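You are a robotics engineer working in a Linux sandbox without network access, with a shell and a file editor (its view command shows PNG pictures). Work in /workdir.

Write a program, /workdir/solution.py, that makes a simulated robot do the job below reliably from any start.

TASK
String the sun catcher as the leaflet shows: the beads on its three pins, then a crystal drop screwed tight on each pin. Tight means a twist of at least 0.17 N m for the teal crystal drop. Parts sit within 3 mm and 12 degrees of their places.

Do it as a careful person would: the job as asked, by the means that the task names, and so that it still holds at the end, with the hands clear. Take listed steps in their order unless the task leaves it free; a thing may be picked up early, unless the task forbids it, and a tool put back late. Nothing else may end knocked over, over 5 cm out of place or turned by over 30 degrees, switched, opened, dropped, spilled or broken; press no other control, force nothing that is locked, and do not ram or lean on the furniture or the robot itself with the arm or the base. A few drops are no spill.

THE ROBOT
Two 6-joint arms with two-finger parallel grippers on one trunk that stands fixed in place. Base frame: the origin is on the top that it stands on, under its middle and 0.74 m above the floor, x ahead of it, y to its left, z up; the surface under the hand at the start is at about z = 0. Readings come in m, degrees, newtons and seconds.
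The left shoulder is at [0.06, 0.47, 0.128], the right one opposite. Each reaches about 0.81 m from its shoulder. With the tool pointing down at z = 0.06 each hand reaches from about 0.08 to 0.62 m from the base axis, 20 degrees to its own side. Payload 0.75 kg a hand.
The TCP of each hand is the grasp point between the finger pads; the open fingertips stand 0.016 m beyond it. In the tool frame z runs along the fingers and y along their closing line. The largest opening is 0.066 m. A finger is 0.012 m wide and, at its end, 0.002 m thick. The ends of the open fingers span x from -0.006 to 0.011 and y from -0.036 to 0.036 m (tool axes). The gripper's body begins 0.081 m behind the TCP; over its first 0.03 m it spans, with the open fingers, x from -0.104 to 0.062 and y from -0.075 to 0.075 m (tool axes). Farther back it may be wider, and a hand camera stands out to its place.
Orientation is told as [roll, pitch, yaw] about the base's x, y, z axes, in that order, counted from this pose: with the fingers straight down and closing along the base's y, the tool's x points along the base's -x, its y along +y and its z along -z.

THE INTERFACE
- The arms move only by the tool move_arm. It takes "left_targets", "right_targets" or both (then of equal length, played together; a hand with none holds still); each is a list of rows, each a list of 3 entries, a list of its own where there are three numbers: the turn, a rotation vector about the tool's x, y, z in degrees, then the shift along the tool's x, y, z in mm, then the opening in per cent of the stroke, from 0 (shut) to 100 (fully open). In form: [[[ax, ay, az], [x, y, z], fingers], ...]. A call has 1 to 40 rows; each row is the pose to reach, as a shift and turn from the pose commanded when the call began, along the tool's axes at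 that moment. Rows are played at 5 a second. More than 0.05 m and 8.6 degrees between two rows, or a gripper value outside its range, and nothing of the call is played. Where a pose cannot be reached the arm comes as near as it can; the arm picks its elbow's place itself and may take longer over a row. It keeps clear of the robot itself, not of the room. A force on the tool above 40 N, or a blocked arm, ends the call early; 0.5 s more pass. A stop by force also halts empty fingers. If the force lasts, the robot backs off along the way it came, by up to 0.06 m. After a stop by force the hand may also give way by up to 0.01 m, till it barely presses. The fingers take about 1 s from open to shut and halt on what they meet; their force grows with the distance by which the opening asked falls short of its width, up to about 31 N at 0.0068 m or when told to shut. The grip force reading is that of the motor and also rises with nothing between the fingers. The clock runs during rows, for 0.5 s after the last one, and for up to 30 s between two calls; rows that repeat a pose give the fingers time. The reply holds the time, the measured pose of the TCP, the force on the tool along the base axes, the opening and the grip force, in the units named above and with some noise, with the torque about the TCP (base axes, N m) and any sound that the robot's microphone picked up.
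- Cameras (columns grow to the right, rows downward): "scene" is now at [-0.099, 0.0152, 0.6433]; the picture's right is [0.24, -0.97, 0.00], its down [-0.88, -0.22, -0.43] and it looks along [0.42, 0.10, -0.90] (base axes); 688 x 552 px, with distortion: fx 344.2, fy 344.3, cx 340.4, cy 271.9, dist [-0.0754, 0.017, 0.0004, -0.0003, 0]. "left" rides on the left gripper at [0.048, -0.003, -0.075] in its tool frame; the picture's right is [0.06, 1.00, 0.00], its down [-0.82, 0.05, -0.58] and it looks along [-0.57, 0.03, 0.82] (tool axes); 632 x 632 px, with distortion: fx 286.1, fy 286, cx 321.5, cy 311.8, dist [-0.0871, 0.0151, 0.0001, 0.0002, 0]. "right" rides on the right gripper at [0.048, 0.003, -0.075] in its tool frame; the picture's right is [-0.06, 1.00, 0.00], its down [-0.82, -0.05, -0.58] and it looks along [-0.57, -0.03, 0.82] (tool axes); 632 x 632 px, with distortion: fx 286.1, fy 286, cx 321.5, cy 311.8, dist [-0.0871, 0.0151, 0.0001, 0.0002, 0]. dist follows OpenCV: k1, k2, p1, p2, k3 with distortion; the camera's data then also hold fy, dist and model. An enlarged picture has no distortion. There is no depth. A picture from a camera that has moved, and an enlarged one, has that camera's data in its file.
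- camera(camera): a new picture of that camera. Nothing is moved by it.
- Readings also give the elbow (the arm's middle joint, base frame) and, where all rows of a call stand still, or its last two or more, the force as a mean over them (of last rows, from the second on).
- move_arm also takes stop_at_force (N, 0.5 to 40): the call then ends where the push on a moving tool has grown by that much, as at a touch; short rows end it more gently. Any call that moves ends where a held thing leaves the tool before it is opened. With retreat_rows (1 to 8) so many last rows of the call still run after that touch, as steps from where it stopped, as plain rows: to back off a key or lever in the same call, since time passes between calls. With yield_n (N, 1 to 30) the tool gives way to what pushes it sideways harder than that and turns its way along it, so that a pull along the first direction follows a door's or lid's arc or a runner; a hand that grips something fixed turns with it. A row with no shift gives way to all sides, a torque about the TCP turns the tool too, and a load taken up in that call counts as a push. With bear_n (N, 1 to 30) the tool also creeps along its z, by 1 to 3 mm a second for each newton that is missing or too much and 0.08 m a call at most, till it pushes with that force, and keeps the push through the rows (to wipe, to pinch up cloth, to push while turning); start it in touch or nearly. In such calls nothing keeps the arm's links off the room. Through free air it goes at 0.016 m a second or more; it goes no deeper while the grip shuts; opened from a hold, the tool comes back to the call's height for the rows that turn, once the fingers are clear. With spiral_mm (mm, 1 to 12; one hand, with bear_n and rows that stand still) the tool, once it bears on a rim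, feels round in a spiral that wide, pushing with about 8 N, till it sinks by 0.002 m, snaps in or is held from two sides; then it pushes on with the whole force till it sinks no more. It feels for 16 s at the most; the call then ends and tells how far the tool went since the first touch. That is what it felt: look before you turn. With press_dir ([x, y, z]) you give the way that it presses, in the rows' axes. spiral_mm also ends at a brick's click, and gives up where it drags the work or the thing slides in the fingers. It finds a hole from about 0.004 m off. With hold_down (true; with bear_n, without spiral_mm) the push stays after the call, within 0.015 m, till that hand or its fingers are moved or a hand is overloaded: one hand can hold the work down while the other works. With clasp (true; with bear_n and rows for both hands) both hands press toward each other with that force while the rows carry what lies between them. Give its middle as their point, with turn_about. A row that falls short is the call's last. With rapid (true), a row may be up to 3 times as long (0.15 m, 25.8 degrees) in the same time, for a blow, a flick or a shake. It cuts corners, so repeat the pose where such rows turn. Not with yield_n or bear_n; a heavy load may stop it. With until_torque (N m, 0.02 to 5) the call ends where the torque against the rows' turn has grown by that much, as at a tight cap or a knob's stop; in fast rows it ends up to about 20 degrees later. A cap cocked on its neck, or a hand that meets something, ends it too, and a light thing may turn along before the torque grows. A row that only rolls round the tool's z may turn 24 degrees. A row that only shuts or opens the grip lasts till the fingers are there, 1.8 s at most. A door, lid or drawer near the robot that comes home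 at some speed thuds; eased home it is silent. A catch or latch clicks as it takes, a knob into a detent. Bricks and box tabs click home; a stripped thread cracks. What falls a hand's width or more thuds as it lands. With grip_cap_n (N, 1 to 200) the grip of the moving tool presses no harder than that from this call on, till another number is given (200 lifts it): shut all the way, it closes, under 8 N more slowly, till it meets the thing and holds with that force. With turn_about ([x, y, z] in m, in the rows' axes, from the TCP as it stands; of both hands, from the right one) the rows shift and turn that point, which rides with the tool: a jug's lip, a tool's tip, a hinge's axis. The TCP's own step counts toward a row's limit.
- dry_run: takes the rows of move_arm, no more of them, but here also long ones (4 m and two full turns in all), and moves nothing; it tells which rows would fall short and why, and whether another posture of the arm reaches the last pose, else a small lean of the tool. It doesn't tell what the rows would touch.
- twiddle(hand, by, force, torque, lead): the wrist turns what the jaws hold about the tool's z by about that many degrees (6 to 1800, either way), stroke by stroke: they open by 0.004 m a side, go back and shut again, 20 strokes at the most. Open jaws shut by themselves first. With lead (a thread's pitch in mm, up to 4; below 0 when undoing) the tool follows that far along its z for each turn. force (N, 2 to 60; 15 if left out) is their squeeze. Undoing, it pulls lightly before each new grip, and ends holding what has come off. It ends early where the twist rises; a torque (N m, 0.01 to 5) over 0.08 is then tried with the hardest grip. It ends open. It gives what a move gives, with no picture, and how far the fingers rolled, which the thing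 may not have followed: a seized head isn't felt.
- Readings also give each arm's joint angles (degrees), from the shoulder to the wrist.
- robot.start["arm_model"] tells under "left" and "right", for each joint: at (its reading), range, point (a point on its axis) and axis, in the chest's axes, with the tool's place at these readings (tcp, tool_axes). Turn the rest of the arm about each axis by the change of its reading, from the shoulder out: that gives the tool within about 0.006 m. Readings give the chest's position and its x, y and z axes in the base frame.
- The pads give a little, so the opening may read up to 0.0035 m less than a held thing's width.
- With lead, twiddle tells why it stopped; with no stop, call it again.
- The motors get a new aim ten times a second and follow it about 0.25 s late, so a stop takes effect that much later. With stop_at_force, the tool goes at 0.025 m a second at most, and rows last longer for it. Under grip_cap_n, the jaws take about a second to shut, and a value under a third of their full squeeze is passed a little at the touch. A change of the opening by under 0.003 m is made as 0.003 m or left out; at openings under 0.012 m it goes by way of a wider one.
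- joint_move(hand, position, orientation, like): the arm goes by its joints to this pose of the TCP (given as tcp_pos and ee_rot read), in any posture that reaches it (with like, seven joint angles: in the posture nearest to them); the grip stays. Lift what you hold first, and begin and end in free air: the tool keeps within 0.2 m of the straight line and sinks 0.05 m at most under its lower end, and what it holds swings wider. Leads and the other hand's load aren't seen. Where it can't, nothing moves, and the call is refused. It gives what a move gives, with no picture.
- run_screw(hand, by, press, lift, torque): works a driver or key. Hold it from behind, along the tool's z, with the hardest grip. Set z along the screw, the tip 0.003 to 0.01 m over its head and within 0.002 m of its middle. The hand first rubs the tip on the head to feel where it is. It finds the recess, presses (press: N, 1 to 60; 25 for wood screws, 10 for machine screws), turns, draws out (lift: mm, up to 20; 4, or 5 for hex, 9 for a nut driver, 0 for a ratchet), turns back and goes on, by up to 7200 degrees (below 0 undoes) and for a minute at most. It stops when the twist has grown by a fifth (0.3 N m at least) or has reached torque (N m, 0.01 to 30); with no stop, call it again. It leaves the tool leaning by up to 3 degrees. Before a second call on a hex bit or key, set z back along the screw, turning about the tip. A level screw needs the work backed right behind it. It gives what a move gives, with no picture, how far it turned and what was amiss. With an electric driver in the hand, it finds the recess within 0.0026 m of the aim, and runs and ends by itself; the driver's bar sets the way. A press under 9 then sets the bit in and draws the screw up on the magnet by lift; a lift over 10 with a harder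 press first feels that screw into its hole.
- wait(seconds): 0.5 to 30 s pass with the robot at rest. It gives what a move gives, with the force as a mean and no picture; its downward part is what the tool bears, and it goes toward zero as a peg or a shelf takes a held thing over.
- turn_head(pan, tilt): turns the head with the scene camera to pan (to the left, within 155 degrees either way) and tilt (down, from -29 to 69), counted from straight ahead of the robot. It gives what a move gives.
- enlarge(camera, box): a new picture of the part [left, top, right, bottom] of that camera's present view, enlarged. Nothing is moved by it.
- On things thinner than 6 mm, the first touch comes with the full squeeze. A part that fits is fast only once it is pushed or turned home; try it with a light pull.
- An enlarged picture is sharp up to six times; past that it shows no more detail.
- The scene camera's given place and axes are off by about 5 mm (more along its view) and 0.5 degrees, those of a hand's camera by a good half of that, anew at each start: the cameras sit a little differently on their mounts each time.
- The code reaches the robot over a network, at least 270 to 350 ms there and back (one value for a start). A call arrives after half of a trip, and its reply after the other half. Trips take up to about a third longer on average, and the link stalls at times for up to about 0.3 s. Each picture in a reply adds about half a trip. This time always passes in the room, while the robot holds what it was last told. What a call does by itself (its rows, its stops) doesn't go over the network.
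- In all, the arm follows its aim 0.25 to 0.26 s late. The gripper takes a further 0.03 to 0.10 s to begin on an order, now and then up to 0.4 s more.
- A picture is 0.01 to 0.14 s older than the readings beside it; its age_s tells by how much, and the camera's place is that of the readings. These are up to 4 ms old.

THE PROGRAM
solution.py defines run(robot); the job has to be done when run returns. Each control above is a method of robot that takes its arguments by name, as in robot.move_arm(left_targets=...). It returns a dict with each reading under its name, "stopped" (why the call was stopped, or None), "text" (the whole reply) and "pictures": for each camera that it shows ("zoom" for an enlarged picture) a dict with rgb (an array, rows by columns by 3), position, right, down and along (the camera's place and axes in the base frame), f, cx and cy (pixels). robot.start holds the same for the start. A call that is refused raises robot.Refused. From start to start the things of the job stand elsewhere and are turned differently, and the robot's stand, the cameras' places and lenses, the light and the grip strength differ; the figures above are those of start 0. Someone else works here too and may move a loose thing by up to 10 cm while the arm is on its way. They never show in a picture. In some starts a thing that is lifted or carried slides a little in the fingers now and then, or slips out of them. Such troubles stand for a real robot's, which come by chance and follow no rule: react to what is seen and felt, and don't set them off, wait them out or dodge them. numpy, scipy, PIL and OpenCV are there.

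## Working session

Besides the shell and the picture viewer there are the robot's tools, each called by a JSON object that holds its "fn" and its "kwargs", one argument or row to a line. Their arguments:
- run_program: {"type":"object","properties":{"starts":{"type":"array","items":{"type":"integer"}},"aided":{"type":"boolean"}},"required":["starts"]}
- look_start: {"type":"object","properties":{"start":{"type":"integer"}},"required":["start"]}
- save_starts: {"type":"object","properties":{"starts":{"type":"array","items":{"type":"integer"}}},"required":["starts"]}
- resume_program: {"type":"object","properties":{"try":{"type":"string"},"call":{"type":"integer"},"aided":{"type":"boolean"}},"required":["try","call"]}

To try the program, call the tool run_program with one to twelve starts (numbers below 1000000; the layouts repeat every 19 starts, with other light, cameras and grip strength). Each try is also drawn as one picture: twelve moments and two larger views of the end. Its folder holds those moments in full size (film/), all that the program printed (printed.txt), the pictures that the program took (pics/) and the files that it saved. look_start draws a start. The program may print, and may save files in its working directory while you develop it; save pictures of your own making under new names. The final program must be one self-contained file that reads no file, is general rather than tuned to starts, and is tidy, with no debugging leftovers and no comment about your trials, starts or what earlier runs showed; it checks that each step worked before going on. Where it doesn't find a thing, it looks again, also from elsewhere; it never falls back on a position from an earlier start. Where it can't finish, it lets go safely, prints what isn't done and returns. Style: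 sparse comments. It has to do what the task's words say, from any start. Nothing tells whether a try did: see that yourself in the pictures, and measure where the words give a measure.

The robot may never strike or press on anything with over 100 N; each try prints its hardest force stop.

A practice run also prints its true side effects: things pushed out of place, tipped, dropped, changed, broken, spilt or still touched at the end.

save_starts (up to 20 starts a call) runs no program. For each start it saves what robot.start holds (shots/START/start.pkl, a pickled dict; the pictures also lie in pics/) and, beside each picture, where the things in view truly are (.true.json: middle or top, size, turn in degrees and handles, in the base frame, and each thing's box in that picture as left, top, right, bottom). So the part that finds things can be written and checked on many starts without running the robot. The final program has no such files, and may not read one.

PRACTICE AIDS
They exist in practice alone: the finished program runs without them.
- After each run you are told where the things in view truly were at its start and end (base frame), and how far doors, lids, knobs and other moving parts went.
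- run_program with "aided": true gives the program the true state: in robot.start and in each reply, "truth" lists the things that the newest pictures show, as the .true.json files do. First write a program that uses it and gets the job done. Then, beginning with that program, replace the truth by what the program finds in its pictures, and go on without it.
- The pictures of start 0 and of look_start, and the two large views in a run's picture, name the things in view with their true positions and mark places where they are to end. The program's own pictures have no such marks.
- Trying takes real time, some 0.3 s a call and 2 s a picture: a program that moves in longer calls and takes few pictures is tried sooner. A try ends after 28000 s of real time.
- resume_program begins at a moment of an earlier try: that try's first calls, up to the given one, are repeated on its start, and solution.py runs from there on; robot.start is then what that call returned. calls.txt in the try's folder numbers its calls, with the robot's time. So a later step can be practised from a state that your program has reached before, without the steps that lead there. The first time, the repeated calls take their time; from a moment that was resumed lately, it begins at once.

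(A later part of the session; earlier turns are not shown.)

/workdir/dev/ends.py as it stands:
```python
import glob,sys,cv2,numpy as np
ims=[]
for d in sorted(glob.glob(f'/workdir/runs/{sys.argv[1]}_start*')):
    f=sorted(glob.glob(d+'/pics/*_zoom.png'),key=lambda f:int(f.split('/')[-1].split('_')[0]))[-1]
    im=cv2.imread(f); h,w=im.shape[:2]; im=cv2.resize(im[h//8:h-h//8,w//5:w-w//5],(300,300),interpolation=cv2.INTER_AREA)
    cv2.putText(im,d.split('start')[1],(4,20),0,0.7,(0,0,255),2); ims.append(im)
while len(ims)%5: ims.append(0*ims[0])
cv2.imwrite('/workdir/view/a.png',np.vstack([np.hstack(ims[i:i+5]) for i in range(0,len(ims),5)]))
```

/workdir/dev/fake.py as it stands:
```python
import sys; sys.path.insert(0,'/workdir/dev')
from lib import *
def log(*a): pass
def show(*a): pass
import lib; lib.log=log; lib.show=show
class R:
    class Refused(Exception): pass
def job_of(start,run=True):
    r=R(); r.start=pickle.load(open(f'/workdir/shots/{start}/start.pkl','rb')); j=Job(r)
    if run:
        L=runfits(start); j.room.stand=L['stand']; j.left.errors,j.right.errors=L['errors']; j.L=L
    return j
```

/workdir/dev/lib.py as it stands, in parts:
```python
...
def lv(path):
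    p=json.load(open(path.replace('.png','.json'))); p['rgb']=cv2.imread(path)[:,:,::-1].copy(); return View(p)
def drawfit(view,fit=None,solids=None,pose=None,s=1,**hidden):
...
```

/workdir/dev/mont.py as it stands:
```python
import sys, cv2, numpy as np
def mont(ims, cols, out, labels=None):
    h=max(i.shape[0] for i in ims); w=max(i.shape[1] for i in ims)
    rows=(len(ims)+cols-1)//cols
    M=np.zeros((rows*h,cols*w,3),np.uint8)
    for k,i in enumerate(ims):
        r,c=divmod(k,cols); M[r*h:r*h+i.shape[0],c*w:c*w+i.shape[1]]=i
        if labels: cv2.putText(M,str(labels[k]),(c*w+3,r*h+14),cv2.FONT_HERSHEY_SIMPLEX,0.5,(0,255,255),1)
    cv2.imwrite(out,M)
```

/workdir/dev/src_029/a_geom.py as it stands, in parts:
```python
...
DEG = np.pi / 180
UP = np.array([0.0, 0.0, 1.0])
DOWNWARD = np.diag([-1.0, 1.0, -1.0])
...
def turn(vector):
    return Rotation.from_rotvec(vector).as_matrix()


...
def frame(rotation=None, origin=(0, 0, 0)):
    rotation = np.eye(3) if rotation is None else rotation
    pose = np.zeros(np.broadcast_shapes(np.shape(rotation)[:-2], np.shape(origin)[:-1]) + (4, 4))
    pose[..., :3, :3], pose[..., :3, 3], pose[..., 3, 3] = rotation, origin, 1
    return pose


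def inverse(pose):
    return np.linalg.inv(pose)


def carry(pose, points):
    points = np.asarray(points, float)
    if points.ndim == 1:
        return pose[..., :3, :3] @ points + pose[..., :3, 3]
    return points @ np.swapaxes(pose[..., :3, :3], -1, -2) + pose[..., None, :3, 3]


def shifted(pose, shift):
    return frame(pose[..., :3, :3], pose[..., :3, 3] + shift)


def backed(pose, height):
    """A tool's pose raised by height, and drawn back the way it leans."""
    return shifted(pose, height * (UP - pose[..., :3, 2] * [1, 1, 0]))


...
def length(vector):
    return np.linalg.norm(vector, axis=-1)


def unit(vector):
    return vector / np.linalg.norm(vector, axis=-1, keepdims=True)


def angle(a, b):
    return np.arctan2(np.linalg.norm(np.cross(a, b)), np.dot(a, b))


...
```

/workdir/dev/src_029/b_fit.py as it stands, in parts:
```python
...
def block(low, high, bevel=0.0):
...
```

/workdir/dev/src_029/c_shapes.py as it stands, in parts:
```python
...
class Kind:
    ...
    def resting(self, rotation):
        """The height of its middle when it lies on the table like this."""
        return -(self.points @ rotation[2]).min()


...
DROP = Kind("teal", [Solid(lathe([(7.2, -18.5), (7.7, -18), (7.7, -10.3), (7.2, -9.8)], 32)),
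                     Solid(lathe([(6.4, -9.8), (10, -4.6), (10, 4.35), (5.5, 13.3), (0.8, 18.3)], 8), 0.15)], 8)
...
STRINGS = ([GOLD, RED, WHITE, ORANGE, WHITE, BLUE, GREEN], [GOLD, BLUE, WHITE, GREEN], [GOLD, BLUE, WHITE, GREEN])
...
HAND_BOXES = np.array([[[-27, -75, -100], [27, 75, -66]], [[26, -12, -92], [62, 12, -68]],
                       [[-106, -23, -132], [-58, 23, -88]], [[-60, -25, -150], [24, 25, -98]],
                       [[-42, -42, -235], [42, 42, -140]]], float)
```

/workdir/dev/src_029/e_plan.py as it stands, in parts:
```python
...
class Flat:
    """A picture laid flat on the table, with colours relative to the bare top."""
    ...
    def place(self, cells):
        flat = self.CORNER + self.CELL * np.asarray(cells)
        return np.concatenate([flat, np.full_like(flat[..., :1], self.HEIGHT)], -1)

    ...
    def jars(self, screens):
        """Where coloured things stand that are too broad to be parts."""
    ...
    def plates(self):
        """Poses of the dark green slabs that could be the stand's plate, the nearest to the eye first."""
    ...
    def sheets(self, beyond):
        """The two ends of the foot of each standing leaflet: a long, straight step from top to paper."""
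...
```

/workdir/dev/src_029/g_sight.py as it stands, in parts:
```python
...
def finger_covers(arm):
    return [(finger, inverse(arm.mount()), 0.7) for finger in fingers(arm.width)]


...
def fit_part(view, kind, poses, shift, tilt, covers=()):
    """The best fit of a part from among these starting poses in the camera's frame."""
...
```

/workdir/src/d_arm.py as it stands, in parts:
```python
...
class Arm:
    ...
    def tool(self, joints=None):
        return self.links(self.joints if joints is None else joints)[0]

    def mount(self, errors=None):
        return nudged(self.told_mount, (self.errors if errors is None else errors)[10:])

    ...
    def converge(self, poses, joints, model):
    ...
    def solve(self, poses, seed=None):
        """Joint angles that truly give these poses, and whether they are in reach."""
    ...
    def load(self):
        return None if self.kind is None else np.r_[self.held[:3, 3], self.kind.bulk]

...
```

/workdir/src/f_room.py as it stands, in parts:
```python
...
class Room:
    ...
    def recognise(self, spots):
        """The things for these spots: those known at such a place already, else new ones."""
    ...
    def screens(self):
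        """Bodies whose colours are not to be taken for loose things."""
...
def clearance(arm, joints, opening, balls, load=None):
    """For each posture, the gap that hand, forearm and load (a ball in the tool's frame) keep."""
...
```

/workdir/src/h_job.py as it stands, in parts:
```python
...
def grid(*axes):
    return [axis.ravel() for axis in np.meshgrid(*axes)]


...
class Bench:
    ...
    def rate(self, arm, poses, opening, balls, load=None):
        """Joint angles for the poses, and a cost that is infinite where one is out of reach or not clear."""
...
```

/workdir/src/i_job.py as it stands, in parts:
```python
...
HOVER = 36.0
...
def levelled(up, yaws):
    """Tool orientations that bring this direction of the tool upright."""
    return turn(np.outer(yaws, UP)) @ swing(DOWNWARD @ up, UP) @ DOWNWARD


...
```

```bash
cd /workdir && cat src/f_room.py src/h_job.py
```

```text
# ---------------------------------------------------------------- keeping clear

def balls_along(start, end, radius, spacing):
    points = np.linspace(start, end, int(length(np.subtract(end, start)) / spacing) + 2)
    return np.c_[points, np.full(len(points), radius)]


class Thing:
    """Something loose on the table. Its pose is known once a hand has had a close look."""

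    def __init__(self, name, place, pose=None):
        self.name, self.place, self.pose = name, place, pose
        self.radius = 22 if name == DROP.name else 13
        self.misses, self.tried = 0, []


class Room:
    """The stand, the loose things and all else that the hands keep clear of."""

    SHEET_RISE, KIT_REACH = (140, 265), 408

    def __init__(self):
        self.stand, self.feet, self.jars, self.things = None, [], [], []
        self.strung = [[], [], []]

    def recognise(self, spots):
        """The things for these spots: those known at such a place already, else new ones."""
        things = []
        for name, place in spots:
            if -20 < place[0] < 590 and -480 < place[1] < 630:
                known = [thing for thing in self.things if thing.name == name and length(thing.place - place) < 16]
                if known and known[0].pose is None:
                    known[0].place = place
                things.append(known[0] if known else Thing(name, place))
        return things

    def add(self, spots):
        self.things += [thing for thing in self.recognise(spots) if thing not in self.things]

    def taken(self, name, place):
        """Whether a thing of another colour lies there, so that a spot is only its glint or shade."""
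        return any(thing.name != name and length(thing.place - place) < thing.radius + 4 for thing in self.things)

    def is_near(self, thing):
        """Whether a thing belongs to this kit for sure: farther off lie another kit's stones in like colours."""
        return thing.name == DROP.name or length(thing.place - self.stand[:3, 3]) < self.KIT_REACH

    def loose(self, kind, near=True):
        return [thing for thing in self.things
                if thing.name == kind.name and thing.misses < 4 and self.is_near(thing) == near]

    def seat(self, pin, string):
        """Where the last part of a string sits on a pin, in the stand's frame."""
        return frame(None, [*TIPS[pin, :2], BAR_TOP + sum(2 * kind.half for kind in string) - string[-1].half])

    def top(self, pin):
        return self.stand @ self.seat(pin, self.strung[pin])

    def seated(self):
        return [(kind, self.seat(pin, string[:n + 1])) for pin, string in enumerate(self.strung)
                for n, kind in enumerate(string)]

    def sheet(self, foot, margin=0):
        along = unit(foot[1] - foot[0])
        ends = foot + np.outer([-margin, margin], along)
        return np.vstack([ends, ends + self.SHEET_RISE[0] * np.cross(along, UP) + self.SHEET_RISE[1] * UP])

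    def screens(self):
        """Bodies whose colours are not to be taken for loose things."""
        bodies = [np.vstack([self.sheet(foot, 8) + [x, 0, 0] for x in (-4, 20)]) for foot in self.feet]
        bodies += [lathe([(58, 0), (30, 170)], 12), block([-200, -32, 100], [10, 32, 170]),
                   np.vstack([ring(32, 170, 8), ring(32, 480, 8) - [170, 0, 0]])]
        bodies += [lathe([(104, 0), (104, 20), (65, 150)], 12) + [60, y, 0] for y in (-470, 470)]
        fixtures = [block([-37, -82, 0], [37, 82, 13]), block([-18, -73, 0], [18, 73, 45])]
        fixtures += [carry(seat, kind.points * 1.3) for kind, seat in self.seated()]
        return [Solid(points) for points in bodies + [carry(self.stand, points) for points in fixtures]]

    def balls(self, spared=None, pin=None):
        """Obstacles as rows of x, y, z and radius, without a thing or a pin that is to be touched."""
        balls = [balls_along([0, 0, 40], [0, 0, 90], 38, 15), balls_along([0, 0, 100], [-170, 0, 480], 32, 20),
                 np.c_[lathe([(40, 0), (40, 15), (40, 30), (36, 46)], 16), np.full(64, 15)]]
        for y in (-470, 470):
            balls += [balls_along([60, y, 30], [60, y, 130], 72, 25),
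                      np.c_[ring(88, 6, 36) + [60, y, 0], np.full(36, 16)]]
        for foot in self.feet:
            a, b, c, d = self.sheet(foot)
            balls += [balls_along(a + t * (c - a), b + t * (d - b), 13, 26) for t in np.linspace(0, 1, 12)]
        balls += [balls_along(jar, jar + 62 * UP, 40, 20) for jar in self.jars]
        if self.stand is not None:
            own = [balls_along([x, -74, 6], [x, 74, 6], 8, 10) for x in (-29, 29)]
            own += [balls_along([-29, y, 6], [29, y, 6], 8, 10) for y in (-74, 74)]
            own += [balls_along([x, -61, 31], [x, 61, 31], 12, 12) for x in (-8, 8)]
            own += [balls_along(tip * [1, 1, 0], tip, 4, 5) for n, tip in enumerate(TIPS) if n != pin]
            own += [[[*seat[:3, 3], kind.bulk + 1]] for kind, seat in self.seated()
                    if pin is None or seat[1, 3] != TIPS[pin, 1]]
            own = np.vstack(own)
            balls.append(np.c_[carry(self.stand, own[:, :3]), own[:, 3]])
        # Round a thing that is hard to get at, the margins shrink and its neighbours may be brushed.
        misses = spared.misses if spared else 0
        balls += [[[*thing.place, 0.82 ** misses * thing.radius]] for thing in self.things if thing is not spared]
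        return np.vstack(balls) - [0, 0, 0, 1.2 * misses]


def clearance(arm, joints, opening, balls, load=None):
    """For each posture, the gap that hand, forearm and load (a ball in the tool's frame) keep."""
    tool, _, pivots = arm.links(joints)
    near = length(balls[:, :3] - tool[:, None, :3, 3]).min(0) < 480
    balls = balls[near]
    local = carry(inverse(tool), balls[:, :3]).astype(np.float32)
    beside = local.copy()
    beside[..., 1] = np.abs(local[..., 1]) - opening / 2
    gaps = (beside @ FINGER_PLANES[:, :3].T + FINGER_PLANES[:, 3]).max(-1)
    for low, high in HAND_BOXES.astype(np.float32):
        gaps = np.minimum(gaps, length(np.maximum(np.maximum(low - local, local - high), 0)))
    forearm, offsets = (pivots[:, 4] - pivots[:, 2])[:, None], balls[:, :3] - pivots[:, None, 2]
    share = np.clip((offsets * forearm).sum(-1) / (forearm ** 2).sum(-1), 0, 1)
    gaps = np.minimum(gaps, length(offsets - share[..., None] * forearm) - 40)
    if load is not None:
        gaps = np.minimum(gaps, length(local - load[:3]) - load[3])
    corners = np.vstack([block(low, high) for low, high in HAND_BOXES])
    return np.minimum((gaps - balls[:, 3]).min(1), carry(tool, corners)[..., 2].min(1) - 5)


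def routes(arm, ends, room_at):
    """Yields lists of postures from one end to the other: the simplest first, then with steps out of tight spots."""

    def lifted(start, height):
        pose = arm.tool(start)
        inward = unit((arm.shoulder - pose[:3, 3]) * [1, 1, 0])
        tries = shifted(backed(pose, max(height - pose[2, 3], 0)), np.outer([0, 25, 50, 80, 120], inward))
        joints, found = arm.solve(tries, np.tile(start, (5, 1)))
        return joints[found][:1]

    def eased(start):
        pose, aside = arm.tool(start), np.vstack([np.zeros(3), ring(40, 0, 12)])
        tries = np.vstack([shifted(backed(pose, 35), aside), shifted(pose, aside + 35 * UP)])
        joints, found = arm.solve(tries, np.tile(start, (len(tries), 1)))
        room = sum(np.minimum(room_at(start + share * (joints - start)), 20) / share for share in (0.2, 0.5, 1))
        return joints[found][room[found].argmax()] if found.any() else start

    def hub(place):
        joints, found = arm.solve(frame(pointing_down(np.arange(12) * 30 * DEG), np.multiply(place, [1, arm.sign, 1])))
        return joints[found][np.argsort(np.abs(joints[found, 5] - ends[:, 5].mean()))[:1]]

    out, back = [ends[0]], [ends[1]]
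    for _ in range(4):
        yield out + back
        for z in (110, 160, 215, 250):
            yield out + [lifted(out[-1], z), lifted(back[0], z)] + back
        for z, (x, y) in product((130, 220), ((170, 230), (170, 90), (260, 300))):
            yield out + [lifted(out[-1], z), hub([x, y, z]), lifted(back[0], z)] + back
        out, back = out + [eased(out[-1])], [eased(back[0])] + back


def find_ways(arm, goal, balls):
    """Yields runs of joint angles that lead to the goal clear of everything, the simplest first."""
    room_at = partial(clearance, arm, opening=max(arm.opening, arm.width), balls=balls, load=arm.load())
    ends = np.array([arm.joints, goal])
    poses, at_ends, narrow = arm.tool(ends), room_at(ends), []
    for route in routes(arm, ends, room_at):
        stops = np.vstack(route)
        pairs = [(a, b) for a, b in zip(stops, stops[1:]) if np.abs(a - b).max() > 1e-4] or [ends]
        legs = [arm.line(a, b, 15, 3.5 * DEG) for a, b in pairs]
        if any(leg is None for leg in legs):
            continue
        path = np.vstack(legs)
        tools = arm.tool(path)
        away = length(tools[:, None, :3, 3] - poses[:, :3, 3])
        wanted = np.minimum(12, (at_ends - 2 + 0.2 * away).min(1))
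        spare = (room_at(path) - wanted).min()
        spare = min(spare, (tools[:, 2, 3] - np.minimum(60, poses[:, 2, 3].min() - 2)).min())
        rows = np.vstack([leg[::-2][::-1] for leg in legs])
        if spare >= 0:
            yield rows
        elif spare > -6:
            narrow.append((spare, rows))
    yield from (rows for _, rows in sorted(narrow, key=lambda way: -way[0]))


# ---------------------------------------------------------------- getting about and looking

def grid(*axes):
    return [axis.ravel() for axis in np.meshgrid(*axes)]


def tilt_of(pose):
    return angle(pose[:3, 2], UP)


class Bench:
    """Both arms at the table: moves them clear of things and keeps the map of it."""

    def __init__(self, robot):
        self.robot, self.room = robot, Room()
        self.left, self.right = self.arms = Arm(robot, "left"), Arm(robot, "right")
        self.calibration = Calibration(self.arms, self.room)
        self.head_lens = View(robot.start["pictures"]["scene"])
        self.parked, self.calibrated, self.searches = set(), set(), 0

    def follow(self, arm, goal):
        for path in find_ways(arm, goal, self.room.balls()):
            if arm.reaches(path, arm.opening):
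                return arm.play(path)
        raise Trouble(f"the {arm.side} arm has no clear way")

    def park(self, arm):
        if arm not in self.parked:
            self.follow(arm, arm.solve(frame(DOWNWARD, [250, 480 * arm.sign, 230]))[0])
            self.parked.add(arm)

    def make_room(self, arm):
        self.park(self.right if arm is self.left else self.left)

    def travel(self, arm, goal):
        self.make_room(arm)
        self.parked.discard(arm)
        self.follow(arm, goal)

    def rate(self, arm, poses, opening, balls, load=None):
        """Joint angles for the poses, and a cost that is infinite where one is out of reach or not clear."""
        joints, found = arm.solve(poses)
        found &= (arm.leeway(joints) > np.array([2, 2, 2, 2, 5, 0]) * DEG).all(1)
        cost, opening = np.full(len(poses), np.inf), np.broadcast_to(opening, len(poses))
        for some in np.array_split(np.flatnonzero(found), found.sum() // 200 + 1):
            if len(some):
                spare = clearance(arm, joints[some], opening[some, None], balls, load)
                cost[some] = np.where(spare > 0, (np.maximum(12 - spare, 0) / 6) ** 2, np.inf)
        folded, stretched = joints[:, 2] + joints[:, 4] / 3 - 160 * DEG, 36 * DEG - joints[:, 2]
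        straight, wound = 20 * DEG - joints[:, 4], np.abs(joints[:, 5]) - 150 * DEG
        return joints, cost + np.maximum([folded, stretched, straight, wound / 5], 0).sum(0) / (2 * DEG)

    def survey(self):
        """Maps the table from the head's camera."""
        for arm in self.arms:
            self.park(arm)
        view = take_picture(self.robot, "scene", self.head_lens)
        if not self.find_stand(view) and self.room.stand is None:
            raise Trouble("the stand is not in sight")
        flat = Flat(view, self.calibration.head_camera(view.told))
        self.room.feet = flat.sheets(self.room.stand[0, 3] + 50)
        screens = self.room.screens()
        self.room.jars = flat.jars(screens)
        hidden = [thing for thing in self.room.things if not thing.misses and flat.covered(thing.place, screens, 6)]
        seen = self.room.recognise(flat.spots(screens))
        self.room.things = seen + [thing for thing in hidden if thing not in seen]
        log("map", self.room.stand[:2, 3], " ".join(f"{t.name}:{t.place[0]:.0f},{t.place[1]:.0f}" for t in self.room.things))  #D

    def find_stand(self, overview):
        camera = self.calibration.head_camera(overview.told)
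        for place in Flat(overview, camera).plates() + ([] if self.room.stand is None else [self.room.stand]):
            guess = inverse(camera) @ place
            view = take_picture(self.robot, "scene", self.head_lens, carry(guess, 60 * UP), 110)
            guess = inverse(self.calibration.head_camera(view.told)) @ place
            fit = fit_stand(view, self.room, guess, 10, 1.5 * DEG, level=bool(self.calibrated))
            show("head", view, fit, STAND, guess)  #D
            if fit:
                self.calibration.note_head(view, fit)
                return True
        return False

    def spots_near(self, arm, place, radius):
        """The things that the hand's camera shows on the table round a place."""
        view = arm.look()
        hand = [Solid(carry(arm.tool(), finger.points)) for finger in fingers(arm.width)]
        spots = Flat(view, arm.camera(view.joints)).spots(self.room.screens() + hand)
        return [spot for spot in spots if length(spot[1] - place) < radius]

    def search(self, kind):
        """Looks over the table with the hands' cameras, from other sides each time, until such a part is seen."""
        self.searches += 1
        yaw, lean = grid(np.arange(12) * 30 * DEG, np.array([-20, 0]) * DEG)
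        rotations = pointing_down(yaw, lean)
        offsets = [(100, 100), (-100, 120), (60, 320), (100, -130), (-110, -120), (40, -300)]
        for offset in np.roll(offsets, 1 - self.searches, axis=0):
            arm, target = self.left if offset[1] > 0 else self.right, self.room.stand[:3, 3] + [*offset, 0]
            poses = frame(rotations, target - rotations @ carry(arm.mount(), 310 * UP))
            joints, cost = self.rate(arm, poses, arm.opening, self.room.balls() + [0, 0, 0, 15])
            cost += np.cos(yaw + 2.1 * self.searches) + lean
            if cost.min() == np.inf:
                continue
            self.calibrate(arm)
            try:
                self.travel(arm, joints[cost.argmin()])
            except Trouble:
                continue
            self.room.add(self.spots_near(arm, target, 210))
            log("search", offset, [(t.place[:2], t.misses) for t in self.room.loose(kind)])  #D
            if self.room.loose(kind):
                return

    def sight_stand(self, arm, shift, tilt, rise=np.inf):
        """The stand's pose as the arm sees it now, or None; the look also goes into the calibration."""
        view = arm.look(carry(inverse(arm.camera(arm.joints)) @ self.room.stand, 70 * UP), 90 + 2 * shift)
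        guess, covers = inverse(arm.camera(view.joints)) @ self.room.stand, finger_covers(arm)
        if arm.kind:
            covers += [(solid, inverse(arm.mount()) @ arm.held, 1) for solid in arm.kind.solids]
        fit = fit_stand(view, self.room, guess, shift, tilt, covers)
        show("stand", view, fit, STAND, guess)  #D
        if not fit or abs(gap(fit.pose, guess)[:3] @ guess[:3, 2]) > rise:
            return None
        self.calibration.stands[arm].append(self.calibration.sighting(view.joints, fit.pose, fit.doubt()))
        self.calibration.update()
        camera, leeway = arm.camera(view.joints), np.diag(np.repeat([0.9, 0.3 * DEG], 3) ** 2)
        expected = inverse(camera) @ self.room.stand
        return camera @ nudged(expected, leeway @ np.linalg.solve(leeway + fit.doubt(), gap(fit.pose, expected)))

    def glimpse_stand(self, arm):
        """A rough first calibration from the outline of the stand's plate."""
        view = arm.look()
        camera = arm.camera(view.joints)
        plates = [pose for pose in Flat(view, camera).plates() if length((pose - self.room.stand)[:3, 3]) < 110]
        if plates:
            pose = inverse(camera) @ plates[0]
            doubt = block_diag(spread(40, 4, pose[:3, 3]), spread(1.5 * DEG, 20 * DEG, pose[:3, 2]))
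            self.calibration.stands[arm] = [self.calibration.sighting(view.joints, pose, doubt)]
            self.calibration.update()
        return bool(plates)

    def calibrate(self, arm):
        """Looks at the fingertips, and at the stand from postures as unlike as may be."""
        if arm in self.calibrated:
            return
        yaw, lean, cant, away = grid(np.arange(12) * 30 * DEG, np.array([-20, 0, 25]) * DEG,
                                     np.array([-25, 0, 25]) * DEG, [185, 260])
        rotations = pointing_down(yaw, lean, cant)
        poses = frame(rotations, carry(self.room.stand, 50 * UP) - rotations[:, :, 2] * away[:, None])
        joints, cost = self.rate(arm, poses, arm.opening, self.room.balls() + [0, 0, 0, 12])
        plainness = away / 100 + np.abs(lean) + np.abs(cant) + np.abs(joints[:, 5]) / 5
        joints = joints[cost < 1][np.argsort(plainness[cost < 1])]
        visited, seen = [], 0
        while seen < (6 if arm is self.left else 4) and len(visited) < min(12, len(joints)):
            apart = [length((joints - other) * [1, 1, 1, 1, 1, 0.4]) for other in visited]
            visited.append(joints[np.min(apart, axis=0).argmax() if apart else 0])
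            try:
                self.travel(arm, visited[-1])
            except Trouble:
                continue
            if self.calibration.seats[arm] is None:
                self.calibration.seats[arm] = fit_fingers(arm.look(carry(inverse(arm.mount()), FINGERTIP), 42), arm)
            if seen or self.glimpse_stand(arm):
                seen += self.sight_stand(arm, *((6, 2 * DEG) if seen < 3 else (3, 0.8 * DEG))) is not None
                if seen == 1:
                    del self.calibration.stands[arm][:-1]
        log("cal", arm.side, seen, len(visited), arm.errors[:10] / DEG, arm.errors[10:13], arm.errors[13:] / DEG, self.room.stand[:2, 3], "t", arm.time)  #D
        if seen < 3 or self.calibration.seats[arm] is None:
            raise Trouble(f"the {arm.side} hand's camera does not make out the stand")
        self.calibrated.add(arm)

    def inspect(self, arm, thing):
        """Finds a thing again under the hand and measures how it lies. False if it is not there."""
        kind, spots = KINDS[thing.name], self.spots_near(arm, thing.place, 70)
        camera = arm.camera(arm.joints)
        alike = sorted((place for name, place in spots if name == thing.name), key=lambda p: length(p - thing.place))
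        place = alike[0] if alike and length(alike[0] - thing.place) < 25 else thing.place
        sight = unit(place - camera[:3, 3])
        self.room.add([(name, at) for name, at in spots
                       if length(np.cross(at - place, sight)) > kind.bulk + 8 and not self.room.taken(name, at)])
        view = arm.look(carry(inverse(camera), place), kind.bulk + 7)

        def fitted(rotations, tilt):
            heights = np.array([kind.resting(rotation) for rotation in rotations])
            centres = place + np.outer(heights - place[2], camera[:3, 3] - place) / (camera[2, 3] - place[2])
            return fit_part(view, kind, inverse(camera) @ frame(rotations, centres), 7, tilt, finger_covers(arm))

        fit = fitted(np.array(spun(kind, np.eye(4) if thing.pose is None else thing.pose))[:, :3, :3], 3 * DEG)
        if not convincing(fit, kind) or kind is DROP and thing.pose is None:
            fit = better(fit, fitted(tumbled(kind), 12 * DEG))
        show(kind.name, view, fit, kind.solids, inverse(camera) @ frame(None, place))  #D
        pose = camera @ fit.pose
        height = kind.resting(pose[:3, :3])
        stranger = not self.room.is_near(thing) and fit.rim_share < 0.5
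        if fit.share < 0.55 or abs(pose[2, 3] - height) > 9 or stranger:
            return False
        self.calibration.heights[arm].append((view.joints, fit.pose, height))
        self.calibration.update()
        thing.pose = arm.camera(view.joints) @ fit.pose
        thing.place = thing.pose[:3, 3]
        log(" at", thing.place, "dz", pose[2, 3] - height, "tilt", tilt_of(thing.pose) / DEG)  #D
        return True

    def sight_held(self, arm):
        """Measures anew how the part sits in the fingers."""
        kind, guess = arm.kind, inverse(arm.mount()) @ arm.held
        if not arm.holds():
            raise Trouble(f"the {kind.name} part is not in the hand")
        view = arm.look(guess[:3, 3], kind.bulk + 5)
        fit = fit_part(view, kind, spun(kind, guess), 4, 6 * DEG, finger_covers(arm))
        if not convincing(fit, kind):
            turns = np.vstack([np.outer(np.arange(-6, 7), [0, 1, 0]), np.outer([-3, -2, -1, 1, 2, 3], arm.rested)])
            rolled = frame(turn(turns * 12 * DEG) @ arm.held[:3, :3], arm.held[:3, 3])
            fit = better(fit, fit_part(view, kind, inverse(arm.mount()) @ rolled, 8, 10 * DEG, finger_covers(arm)))
        show(kind.name, view, fit, kind.solids, guess)  #D
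        if fit.share < 0.45:
            raise Trouble(f"the {kind.name} part is not made out in the hand")
        arm.held = arm.mount() @ fit.pose
        if kind is not DROP and arm.held[2, 2] > 0:
            arm.held = arm.held @ frame(DOWNWARD)
        log(" held", arm.held[:3, 3], np.degrees(arm.held[:2, 2]), "width", arm.width)  #D

    def sight_top(self, pin):
        return self.sight_part(self.left, self.room.strung[pin][-1], self.room.top(pin))

    def sight_part(self, arm, kind, expected):
        """The pose of a part, or None if it is not seen about where it is expected."""
        view = arm.look(carry(inverse(arm.camera(arm.joints)), expected[:3, 3]), kind.bulk + 5)
        guess = inverse(arm.camera(view.joints)) @ expected
        fit = fit_part(view, kind, spun(kind, guess), 4, 4 * DEG, finger_covers(arm))
        show("top " + kind.name, view, fit, kind.solids, guess)  #D
        off, ray = gap(fit.pose, guess)[:3], unit(guess[:3, 3])
        log(" top", (arm.camera(view.joints) @ fit.pose)[:3, 3] - expected[:3, 3], np.degrees(turn_of((arm.camera(view.joints) @ fit.pose)[:3, :3])[2]) % 45)  #D
        if fit.share > 0.5 and length(np.cross(off, ray)) < (7 if kind is DROP else 2.5) and abs(off @ ray) < 7:
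            return arm.camera(view.joints) @ fit.pose
        return None
```

```bash
cd /workdir && cat dev/p.sh dev/build.sh dev/ed.py; ls; ls -d tries/* | tail -12; dev/p.sh 5714 | head -20
```

```text
#!/bin/bash
# p.sh START [from [to]] : printed output of the latest try of that start
d=$(ls -d /workdir/runs/*_start$1 | tail -1); grep -v '^\s*$' $d/printed.txt | cut -c1-${W:-230} | sed -n "${2:-1},${3:-\$}p"
#!/bin/bash
# build.sh [experiment.py] : debug build;  build.sh final : clean build
cd /workdir
if [ "$1" = final ]; then cat src/*.py | grep -v '#D$' > solution.py; else (cat src/*.py; [ -n "$1" ] && cat "$1"; cat dev/debug.py) > solution.py; fi
python3 -m py_compile solution.py; wc -l solution.py
def sub(f,a,b,n=1):
    f='/workdir/src/'+f if not f.startswith('/') else f
    s=open(f).read(); assert a in s,(f,a); open(f,'w').write(s.replace(a,b,n))
__pycache__
dev
pics
runs
shots
solution.py
src
start0
view
Trouble: a green part is not where it was seen.
The left drop took a twist of 0.28 N m.
The right drop took a twist of 0.29 N m.
Trouble: there is no place to put the teal part.
Trouble: there is no place to put the teal part.
Trouble: there is no place to put the teal part.
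Trouble: there is no place to put the teal part.
Trouble: there is no place to put the teal part.
Trouble: there is no place to put the teal part.
Trouble: there is no place to put the teal part.
Trouble: there is no place to put the teal part.
Trouble: there is no place to put the teal part.
Trouble: there is no place to put the teal part.
Trouble: there is no place to put the teal part.
Trouble: there is no place to put the teal part.
Trouble: there is no place to put the teal part.
Trouble: there is no place to put the teal part.
Trouble: there is no place to put the teal part.
Trouble: there is no place to put the teal part.
Trouble: there is no place to put the teal part.ls: cannot access 'tries/*': No such file or directory
```

```bash
cd /workdir && d=$(ls -d runs/*_start5714 | tail -1); echo $d; ls $d; ls $d/pics | tail -12; tail -60 $d/calls.txt | cut -c1-200 | head -50; cat dev/lib.py; cat dev/debug.py
```

```text
runs/036_start5714
calls.txt
film
film.png
pics
printed.txt
solution.py
981_zoom.json
981_zoom.png
982_zoom.json
982_zoom.png
986_right.json
986_right.png
987_zoom.json
987_zoom.png
991_right.json
991_right.png
992_zoom.json
992_zoom.png
882 1407.4 s move_arm
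883 1408.4 s move_arm
884 1409.5 s move_arm
885 1411.0 s move_arm
886 1415.1 s move_arm
887 1415.5 s enlarge
888 1417.3 s move_arm
889 1418.8 s move_arm
890 1419.8 s move_arm
891 1420.9 s move_arm
892 1422.0 s move_arm
893 1423.1 s move_arm
894 1424.2 s move_arm
895 1425.2 s move_arm
896 1426.7 s move_arm
897 1429.1 s move_arm
898 1429.5 s enlarge
899 1431.4 s move_arm
900 1433.0 s move_arm
901 1434.1 s move_arm
902 1435.1 s move_arm
903 1436.1 s move_arm
904 1437.2 s move_arm
905 1438.2 s move_arm
906 1439.3 s move_arm
907 1440.3 s move_arm
908 1441.8 s move_arm
909 1443.4 s move_arm
910 1443.8 s enlarge
911 1445.7 s move_arm
912 1447.2 s move_arm
913 1448.3 s move_arm
914 1449.3 s move_arm
915 1450.4 s move_arm
916 1451.8 s move_arm
917 1453.7 s move_arm
918 1454.2 s dry_run
919 1460.0 s move_arm
920 1460.4 s camera
921 1461.2 s enlarge
922 1462.3 s enlarge
923 1465.2 s dry_run
924 1465.5 s dry_run
925 1469.6 s move_arm
926 1470.0 s camera
927 1470.8 s enlarge
928 1473.2 s dry_run
929 1473.6 s dry_run
930 1478.6 s move_arm
931 1478.9 s camera
import glob,sys,json,pickle
sys.path.insert(0,'/workdir/dev')
def _load(g,upto='z'):
    for f in sorted(glob.glob('/workdir/src/*.py')):
        if f.split('/')[-1][0]<=upto: exec(compile(open(f).read(),f,'exec'),g)
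_load(globals())
np.set_printoptions(suppress=True,linewidth=200,precision=2)
from mont import mont
def lv(path):
    p=json.load(open(path.replace('.png','.json'))); p['rgb']=cv2.imread(path)[:,:,::-1].copy(); return View(p)
def drawfit(view,fit=None,solids=None,pose=None,s=1,**hidden):
    im=cv2.resize(view.rgb[:,:,::-1],None,fx=s,fy=s,interpolation=cv2.INTER_CUBIC).copy()
    def dot(p,c): cv2.circle(im,(int(((p[0]+.5)*s-.5)*16),int(((p[1]+.5)*s-.5)*16)),12,c,-1,cv2.LINE_AA,4)
    if solids is not None:
        for p in edge_points(view,solids,pose,4,**hidden)[1]: dot(p,(255,0,255))
    if fit is not None and hasattr(fit,'edges'):
        P,_,_,good,_=fit.edges
        for p,g in zip(view.project(carry(fit.pose,P)),good): dot(p,(0,255,0) if g else (0,0,255))
    return im
def rundir(n): return sorted(glob.glob(f'/workdir/runs/*_start{n}'))[-1]
def runfits(n):
    d=rundir(n); L=pickle.load(open(d+'/log.pkl','rb')); F=[f for f in sorted(glob.glob(d+'/pics/*.png'),key=lambda f:int(f.split('/')[-1].split('_')[0])) if '/000_' not in f]
    for f in L['fits']: f['file']=F[f['pic']-1]
    return L
class _R: pass
def arms(start):
    r=_R(); r.start=pickle.load(open(f'/workdir/shots/{start}/start.pkl','rb')); return Arm(r,'left'),Arm(r,'right')

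import pickle,time as _time
np.set_printoptions(suppress=True,linewidth=250,precision=1)
_N=[0]; _FITS=[]
def log(*a): print(*[round(float(x),2) if isinstance(x,(float,np.floating)) else x for x in a])
def trace(e):
    import traceback
    if not isinstance(e,Trouble): print(traceback.format_exc()[-1200:])
def show(tag,view,fit,solids,guess):
    _N[0]+=1; im=view.rgb[:,:,::-1].copy()
    def dot(p,c): cv2.circle(im,(int(p[0]*16),int(p[1]*16)),14,c,-1,cv2.LINE_AA,4)
    if fit is not None and hasattr(fit,'edges'):
        P,_,_,good,_=fit.edges
        for p,g in list(zip(view.project(carry(fit.pose,P)),good))[::2]: dot(p,(0,255,0) if g else (0,0,255))
        g=gap(fit.pose,guess); txt='%d %s sh %.2f rim %.2f m %.2f n %d'%(_N[0],tag,fit.share,fit.rim_share,fit.merit,fit.count); print('  #',txt,g[:3],g[3:]/DEG)
    else:
        for p in edge_points(view,solids,guess,8)[1]: dot(p,(255,0,255))
        txt='%d %s none'%(_N[0],tag); print('  #',txt)
    cv2.putText(im,txt,(4,24),0,0.8,(0,255,255),2); cv2.imwrite('fit%03d.jpg'%_N[0],im)
    _FITS.append(dict(n=_N[0],tag=tag,pic=_NP[0],guess=guess,pose=None if fit is None else fit.pose,joints=getattr(view,'joints',None),widths=[a.width for a in _JOB[0].arms],errors=[a.errors.copy() for a in _JOB[0].arms],strung=[[k.name for k in s] for s in _JOB[0].room.strung]))
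_NP=[0]; _tp=take_picture
def take_picture(*a,**k):
    _NP[0]+=1; return _tp(*a,**k)
_JOB=[None]; _ji=Job.__init__
def _init(s,robot): _JOB[0]=s; _ji(s,robot)
Job.__init__=_init
_run=run
def run(robot):
    try: _run(robot)
    except Exception:
        import traceback; print(traceback.format_exc()[-1500:])
    j=_JOB[0]; pickle.dump(dict(fits=_FITS,stand=j.room.stand,errors=[a.errors for a in j.arms],head=j.calibration.head_errors),open('log.pkl','wb')); print(' '*2500)

class _V:
    def rays(self, pixels):
        bent = (np.asarray(pixels, float) - self.centre) / self.focal
        flat = bent.copy()
        for _ in range(12):
            flat += bent - self._bend(flat)
        return np.concatenate([flat, np.ones_like(flat[..., :1])], -1)

View.rays=_V.rays
```

```bash
cd /workdir && cat src/c_shapes.py; python3 dev/ends.py 036
```

```text
# ---------------------------------------------------------------- the kit

class Kind:
    """A kind of part. Its frame lies in its middle, with z along the hole."""

    def __init__(self, name, solids, facets=0):
        self.name, self.solids, self.facets = name, solids, facets
        self.points = np.concatenate([solid.points for solid in solids])
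        self.half = -self.points[:, 2].min()
        self.width = 2 * length(self.points[:, :2]).max()
        self.bulk = length(self.points).max()

    def resting(self, rotation):
        """The height of its middle when it lies on the table like this."""
        return -(self.points @ rotation[2]).min()


def bead(name, profile, mouth, facets=0):
    both = [(r, -z) for r, z in profile if z > 0] + profile
    solid = Solid(lathe(both, facets or 36), 0.2 if facets else 0.75)
    for sign in (1, -1):
        solid.bored(mouth[0], sign * mouth[1], facets or 24, bool(facets))
    return Kind(name, [solid], facets)


def arc(radius, half):
    return [(radius * np.cos(a), radius * np.sin(a)) for a in np.linspace(0, np.arcsin(half / radius), 7)]


GOLD = bead("gold", [(8, 3.8), (7.3, 4.5), (6, 5)], (2.36, 4.3))
RED = bead("red", arc(10.42, 8.5), (2.3, 8))
WHITE = bead("white", arc(9.5, 7.5), (2.32, 6.8))
ORANGE = bead("orange", [(12, 4.5), (7, 9.5)], (3.1, 9.5), 12)
BLUE = bead("blue", [(8.42, 0), (7.66, 7.8), (6, 10)], (2.17, 9.2))
GREEN = bead("green", [(9, 4.5), (6, 7.5)], (3.1, 7.5), 12)
DROP = Kind("teal", [Solid(lathe([(7.2, -18.5), (7.7, -18), (7.7, -10.3), (7.2, -9.8)], 32)),
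                     Solid(lathe([(6.4, -9.8), (10, -4.6), (10, 4.35), (5.5, 13.3), (0.8, 18.3)], 8), 0.15)], 8)
KINDS = {kind.name: kind for kind in (GOLD, RED, WHITE, ORANGE, BLUE, GREEN, DROP)}

BAR_TOP = 45.9
PIN_NAMES = ("middle", "left", "right")
TIPS = np.array([[0, 0, 163.3], [0, 55, 112.2], [0, -55, 112.2]])
STRINGS = ([GOLD, RED, WHITE, ORANGE, WHITE, BLUE, GREEN], [GOLD, BLUE, WHITE, GREEN], [GOLD, BLUE, WHITE, GREEN])
STAND = [Solid(block([-34.7, -79.7, 1.6], [34.7, 79.7, 14], 1.3)),
         Solid(block([-3.9, -69.7, 38.5], [3.9, 69.7, BAR_TOP], 0.4))]
STAND += [Solid(lathe([(1.4, BAR_TOP - 0.3), (1.4, z - 1), (0.9, z)], 16) + [x, y, 0]) for x, y, z in TIPS]
CLAMPS = [Solid(block([-16, y - 17.7, 13], [16, y + 17.7, 41])) for y in (-45, 45)]

FINGERTIP = np.array([3.0, 0, 16])
FINGER = np.array([[-2.05, -0.1, 16], [8.05, -0.1, 16], [-2.05, 1.9, 16], [8.05, 1.9, 16],
                   [-25.5, 6.4, -48], [29.7, 6.4, -48], [-25.5, 23.9, -48], [24, 22, -48],
                   [-24, 9, -66], [24, 9, -66], [-24, 26, -66], [24, 26, -66]])
FINGER_PLANES = Solid(FINGER).planes
HAND_BOXES = np.array([[[-27, -75, -100], [27, 75, -66]], [[26, -12, -92], [62, 12, -68]],
                       [[-106, -23, -132], [-58, 23, -88]], [[-60, -25, -150], [24, 25, -98]],
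                       [[-42, -42, -235], [42, 42, -140]]], float)
```

View /workdir/view/a.png

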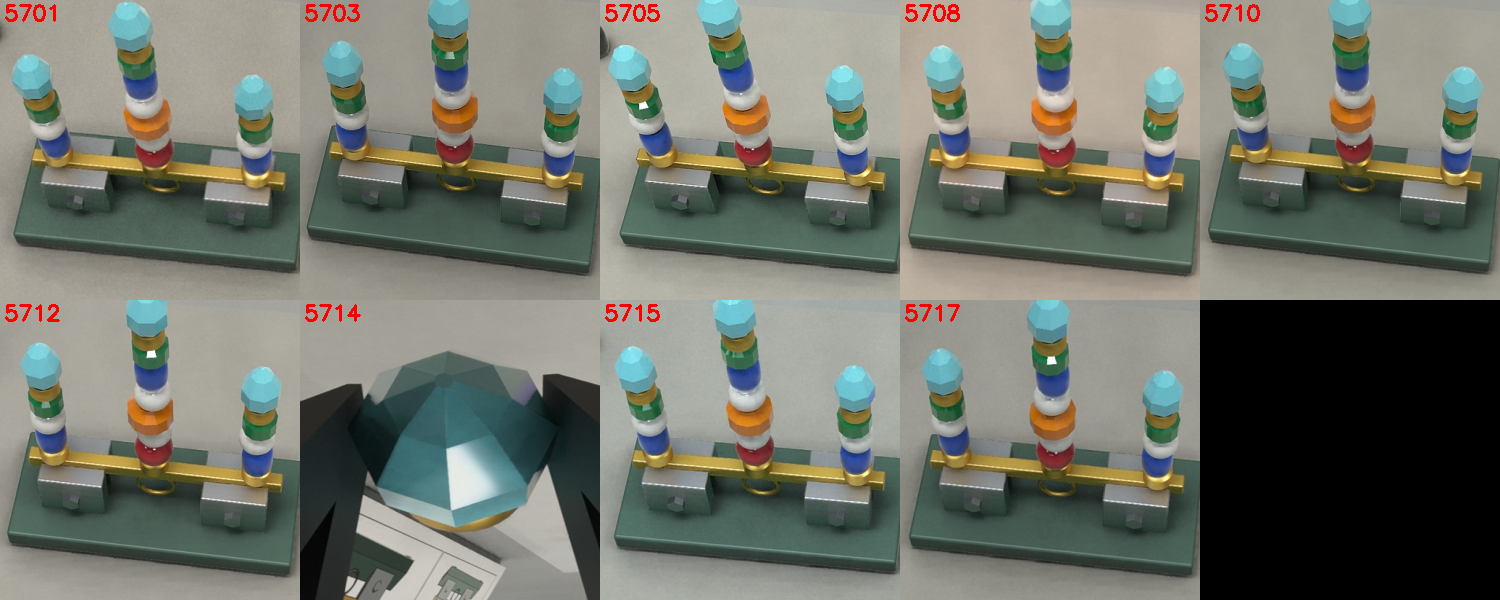

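```bash
cd /workdir && d=runs/036_start5714; tail -14 $d/calls.txt; ls $d/pics | sed 's/_.*//' | sort -n | uniq | tail -30 | tr '\n' ' '; ls $d/pics | sort -n | tail -40 | grep png | tr '\n' ' '; ls shots | tr '\n' ' '; cat dev/mont.py
```

```text
928 1473.2 s dry_run
929 1473.6 s dry_run
930 1478.6 s move_arm
931 1478.9 s camera
932 1479.8 s enlarge
933 1481.0 s dry_run
934 1482.7 s move_arm
935 1484.1 s move_arm
936 1485.7 s move_arm
937 1487.1 s move_arm
938 1488.5 s move_arm
939 1490.2 s move_arm
940 1492.0 s move_arm
941 1492.4 s enlarge
837 841 842 850 853 863 864 869 875 878 881 883 892 896 901 910 919 924 933 946 958 970 980 981 982 986 987 991 992 1001 881_zoom.png 883_zoom.png 892_zoom.png 896_zoom.png 901_zoom.png 910_zoom.png 919_zoom.png 924_zoom.png 933_zoom.png 946_zoom.png 958_zoom.png 970_zoom.png 980_scene.png 981_zoom.png 982_zoom.png 986_right.png 987_zoom.png 991_right.png 992_zoom.png 1001_zoom.png 0 1 10 11 12 13 14 15 16 17 18 1913 1918 2 3 4 44 5 54 56 6 7 8 9 import sys, cv2, numpy as np
def mont(ims, cols, out, labels=None):
    h=max(i.shape[0] for i in ims); w=max(i.shape[1] for i in ims)
    rows=(len(ims)+cols-1)//cols
    M=np.zeros((rows*h,cols*w,3),np.uint8)
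    for k,i in enumerate(ims):
        r,c=divmod(k,cols); M[r*h:r*h+i.shape[0],c*w:c*w+i.shape[1]]=i
        if labels: cv2.putText(M,str(labels[k]),(c*w+3,r*h+14),cv2.FONT_HERSHEY_SIMPLEX,0.5,(0,255,255),1)
    cv2.imwrite(out,M)
```

```bash
cd /workdir && cat > dev/t_put.py <<'EOF'
from fake import *
np.set_printoptions(precision=1,suppress=True,linewidth=170)
d='/workdir/runs/036_start5714/pics/'
j=job_of(14,False); r=j.right
v=lv(d+'1001_zoom.png')
r.joints=np.array([33,12,122,72,30,-104.])*DEG
pose = shifted(v.told, -r.picture_offset) @ inverse(r.told_mount)
r.joints=r.converge(pose,r.joints,r.chain)[0]; print(r.joints/DEG, r.tool()[:3,3], r.tool()[:3,:3])
r.width=19;r.opening=0
best=None
guesses=[frame(turn(np.array([0,a,0])*DEG)@DOWNWARD@turn(UP*s*DEG),[2,0,10]) for a in range(-70,71,10) for s in (0,15,30)]
fit=fit_part(v,DROP,inverse(r.mount())@np.array(guesses),8,10*DEG,finger_covers(r))
held=r.mount()@fit.pose; print(fit.share,held, angle(held[:3,2],-UP)/DEG)
cv2.imwrite('/workdir/view/a.png',drawfit(v,fit))
pickle.dump((r.joints,held),open('/workdir/dev/put.pkl','wb'))
EOF
cd dev && python3 t_put.py
```

```text
[  33.    12.1  122.    72.2   29.6 -104.4] [ 378.4 -151.1   57.7] [[-0.2 -1.   0.2]
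 [-0.7  0.2  0.7]
 [-0.7 -0.  -0.7]]
0.895 [[-0.7 -0.   0.7  2.5]
 [-0.1  1.  -0.   1.8]
 [-0.7 -0.1 -0.7 10.9]
 [ 0.   0.   0.   1. ]] 46.69870074249082
```

```bash
cd /workdir && cat > dev/t_put2.py <<'EOF'
from fake import *
np.set_printoptions(precision=1,suppress=True,linewidth=170)
d='/workdir/runs/036_start5714/pics/'
j=job_of(14,False); arm=j.right
arm.joints,arm.held=pickle.load(open('/workdir/dev/put.pkl','rb')); arm.kind=DROP; arm.width=19; arm.opening=0; arm.rested=arm.tool()[2,:3]
v=lv(d+'980_scene.png'); flat=Flat(v,v.told); j.room.stand=flat.plates()[0]; print(j.room.stand[:3,3])
j.room.strung=[list(STRINGS[0]),list(STRINGS[1])+[DROP],list(STRINGS[2])+[DROP]]
j.room.feet=flat.sheets(j.room.stand[0,3]+50); sc=j.room.screens(); j.room.jars=flat.jars(sc); j.room.things=j.room.recognise(flat.spots(sc))
print([(t.name,t.place[:2]) for t in j.room.things], j.room.jars, j.room.feet)
j.room.things=[t for t in j.room.things if t.name!='teal']
self=j
kind, balls, opening = arm.kind, self.room.balls(), max(arm.width, arm.kind.width) + 16
x, y = grid(np.arange(100, 420, 30.0), np.arange(-60, 360, 30.0))
spots = np.c_[x, y, 0 * x + 10]
room = (length(spots[:, None] - balls[:, :3]) - balls[:, 3]).min(1)
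detour = length(spots - arm.tool()[:3, 3]) / 150 + np.maximum(length(spots - self.left.shoulder) - 450, 0) / 60
spot_cost = np.where(room > 28, detour + np.maximum(60 - room, 0) / 10, np.inf)
print('free',np.isfinite(spot_cost).sum())
for N,NY in ((70,12),(200,12),(200,24)):
  spot, yaw = grid(np.argsort(spot_cost)[:N], np.arange(NY) * 360/NY * DEG)
  for upright in (True,False):
    def placed(spots, yaws):
        axis = arm.held[:3, 2]
        rotations = levelled(axis if upright else unit(arm.rested - axis * (axis @ arm.rested)), yaws)
        height = kind.resting(rotations[0] @ arm.held[:3, :3])
        return frame(rotations, spots * [1, 1, 0] + height * UP - rotations @ arm.held[:3, 3])
    poses=placed(spots[spot],yaw)
    q,found=arm.solve(poses)
    c1=self.rate(arm, poses, opening, balls)[1]; c2=self.rate(arm, backed(poses,HOVER), opening, balls)[1]
    cl=clearance(arm,q[found],opening,balls)
    print(N,NY,upright,'found',found.sum(),'clear',(cl>0).sum(),cl.max(),'c1',np.isfinite(c1).sum(),'c2',np.isfinite(c2).sum(),'all',np.isfinite(c1+c2+spot_cost[spot]).sum())
    corners = np.vstack([block(low, high) for low, high in HAND_BOXES]); print('  lowest',carry(poses[0],corners)[:,2].min(), angle(poses[0][:3,2],-UP)/DEG)
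    ok=np.isfinite(c1+c2+spot_cost[spot]); print('  ',[(spots[s][:2].tolist(),round(w/DEG)) for s,w in zip(spot[ok],yaw[ok])][:12])
EOF
cd dev && python3 t_put2.py
```

```text
[286.2  56.2   0. ]
[('teal', array([ 389.3, -129.1])), ('red', array([ 362.1, -423.6])), ('orange', array([ 243.5, -363.2])), ('green', array([ 244.4, -420.7])), ('purple', array([ 362. , -359.4])), ('purple', array([346.8, -68.7])), ('purple', array([ 304.9, -363.3])), ('purple', array([239.5, -70.2])), ('white', array([ 307.4, -425.2])), ('black', array([393.8, 185.3]))] [array([672.8, 375.2,   8. ]), array([654.9, 462. ,   8. ])] [array([[ 456.8, -177.3,    0. ],
       [ 456.8,  248. ,    0. ]]), array([[ 484.7, -708.8,    0. ],
       [ 479.8, -382.3,    0. ]])]
free 116
70 12 True found 225 clear 97 1.9384291333529298 c1 89 c2 93 all 76
  lowest 6.938429133352599 46.698700742490814
   [([190.0, 30.0], 150), ([190.0, 0.0], 150), ([190.0, 180.0], 210), ([190.0, 0.0], 210), ([220.0, 180.0], 210), ([160.0, -60.0], 210), ([190.0, 60.0], 240), ([160.0, 60.0], 240), ([190.0, 90.0], 240), ([160.0, 30.0], 240), ([160.0, 90.0], 240), ([190.0, 30.0], 240)]
70 12 False found 224 clear 109 21.277660890806207 c1 99 c2 97 all 83
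  lowest 26.277660890805894 43.35443104608086
   [([190.0, 90.0], 0), ([190.0, 30.0], 30), ([190.0, 120.0], 30), ([190.0, 150.0], 30), ([190.0, 180.0], 30), ([190.0, 0.0], 30), ([220.0, 180.0], 30), ([160.0, -60.0], 30), ([190.0, 60.0], 60), ([160.0, 60.0], 60), ([190.0, 90.0], 60), ([160.0, 30.0], 60)]
200 12 True found 618 clear 184 1.9384291333530257 c1 169 c2 253 all 126
  lowest 6.938429133352599 46.698700742490814
   [([190.0, -60.0], 120), ([190.0, 30.0], 150), ([190.0, 0.0], 150), ([220.0, 30.0], 150), ([220.0, 0.0], 150), ([220.0, -30.0], 150), ([280.0, -60.0], 150), ([220.0, 90.0], 180), ([220.0, 120.0], 180), ([280.0, -60.0], 180), ([190.0, 180.0], 210), ([190.0, 0.0], 210)]
200 12 False found 641 clear 195 21.277660890806235 c1 181 c2 265 all 145
  lowest 26.277660890805894 43.35443104608086
   [([190.0, 90.0], 0), ([220.0, 60.0], 0), ([220.0, 90.0], 0), ([220.0, 30.0], 0), ([220.0, 0.0], 0), ([220.0, -30.0], 0), ([280.0, -60.0], 0), ([190.0, 30.0], 30), ([190.0, 120.0], 30), ([190.0, 150.0], 30), ([190.0, 180.0], 30), ([190.0, 0.0], 30)]
200 24 True found 1228 clear 350 1.9384291333530257 c1 329 c2 485 all 249
  lowest 6.938429133352599 46.698700742490814
   [([190.0, -60.0], 120), ([190.0, -30.0], 135), ([190.0, -60.0], 135), ([220.0, -30.0], 135), ([190.0, 30.0], 150), ([190.0, 0.0], 150), ([220.0, 30.0], 150), ([220.0, 0.0], 150), ([220.0, -30.0], 150), ([280.0, -60.0], 150), ([220.0, 60.0], 165), ([220.0, 30.0], 165)]
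200 24 False found 1282 clear 382 21.277660890806242 c1 360 c2 533 all 289
  lowest 26.277660890805894 43.35443104608086
   [([190.0, 90.0], 0), ([220.0, 60.0], 0), ([220.0, 90.0], 0), ([220.0, 30.0], 0), ([220.0, 0.0], 0), ([220.0, -30.0], 0), ([280.0, -60.0], 0), ([190.0, 120.0], 15), ([190.0, 150.0], 15), ([190.0, -30.0], 15), ([220.0, 150.0], 15), ([220.0, 60.0], 15)]
```

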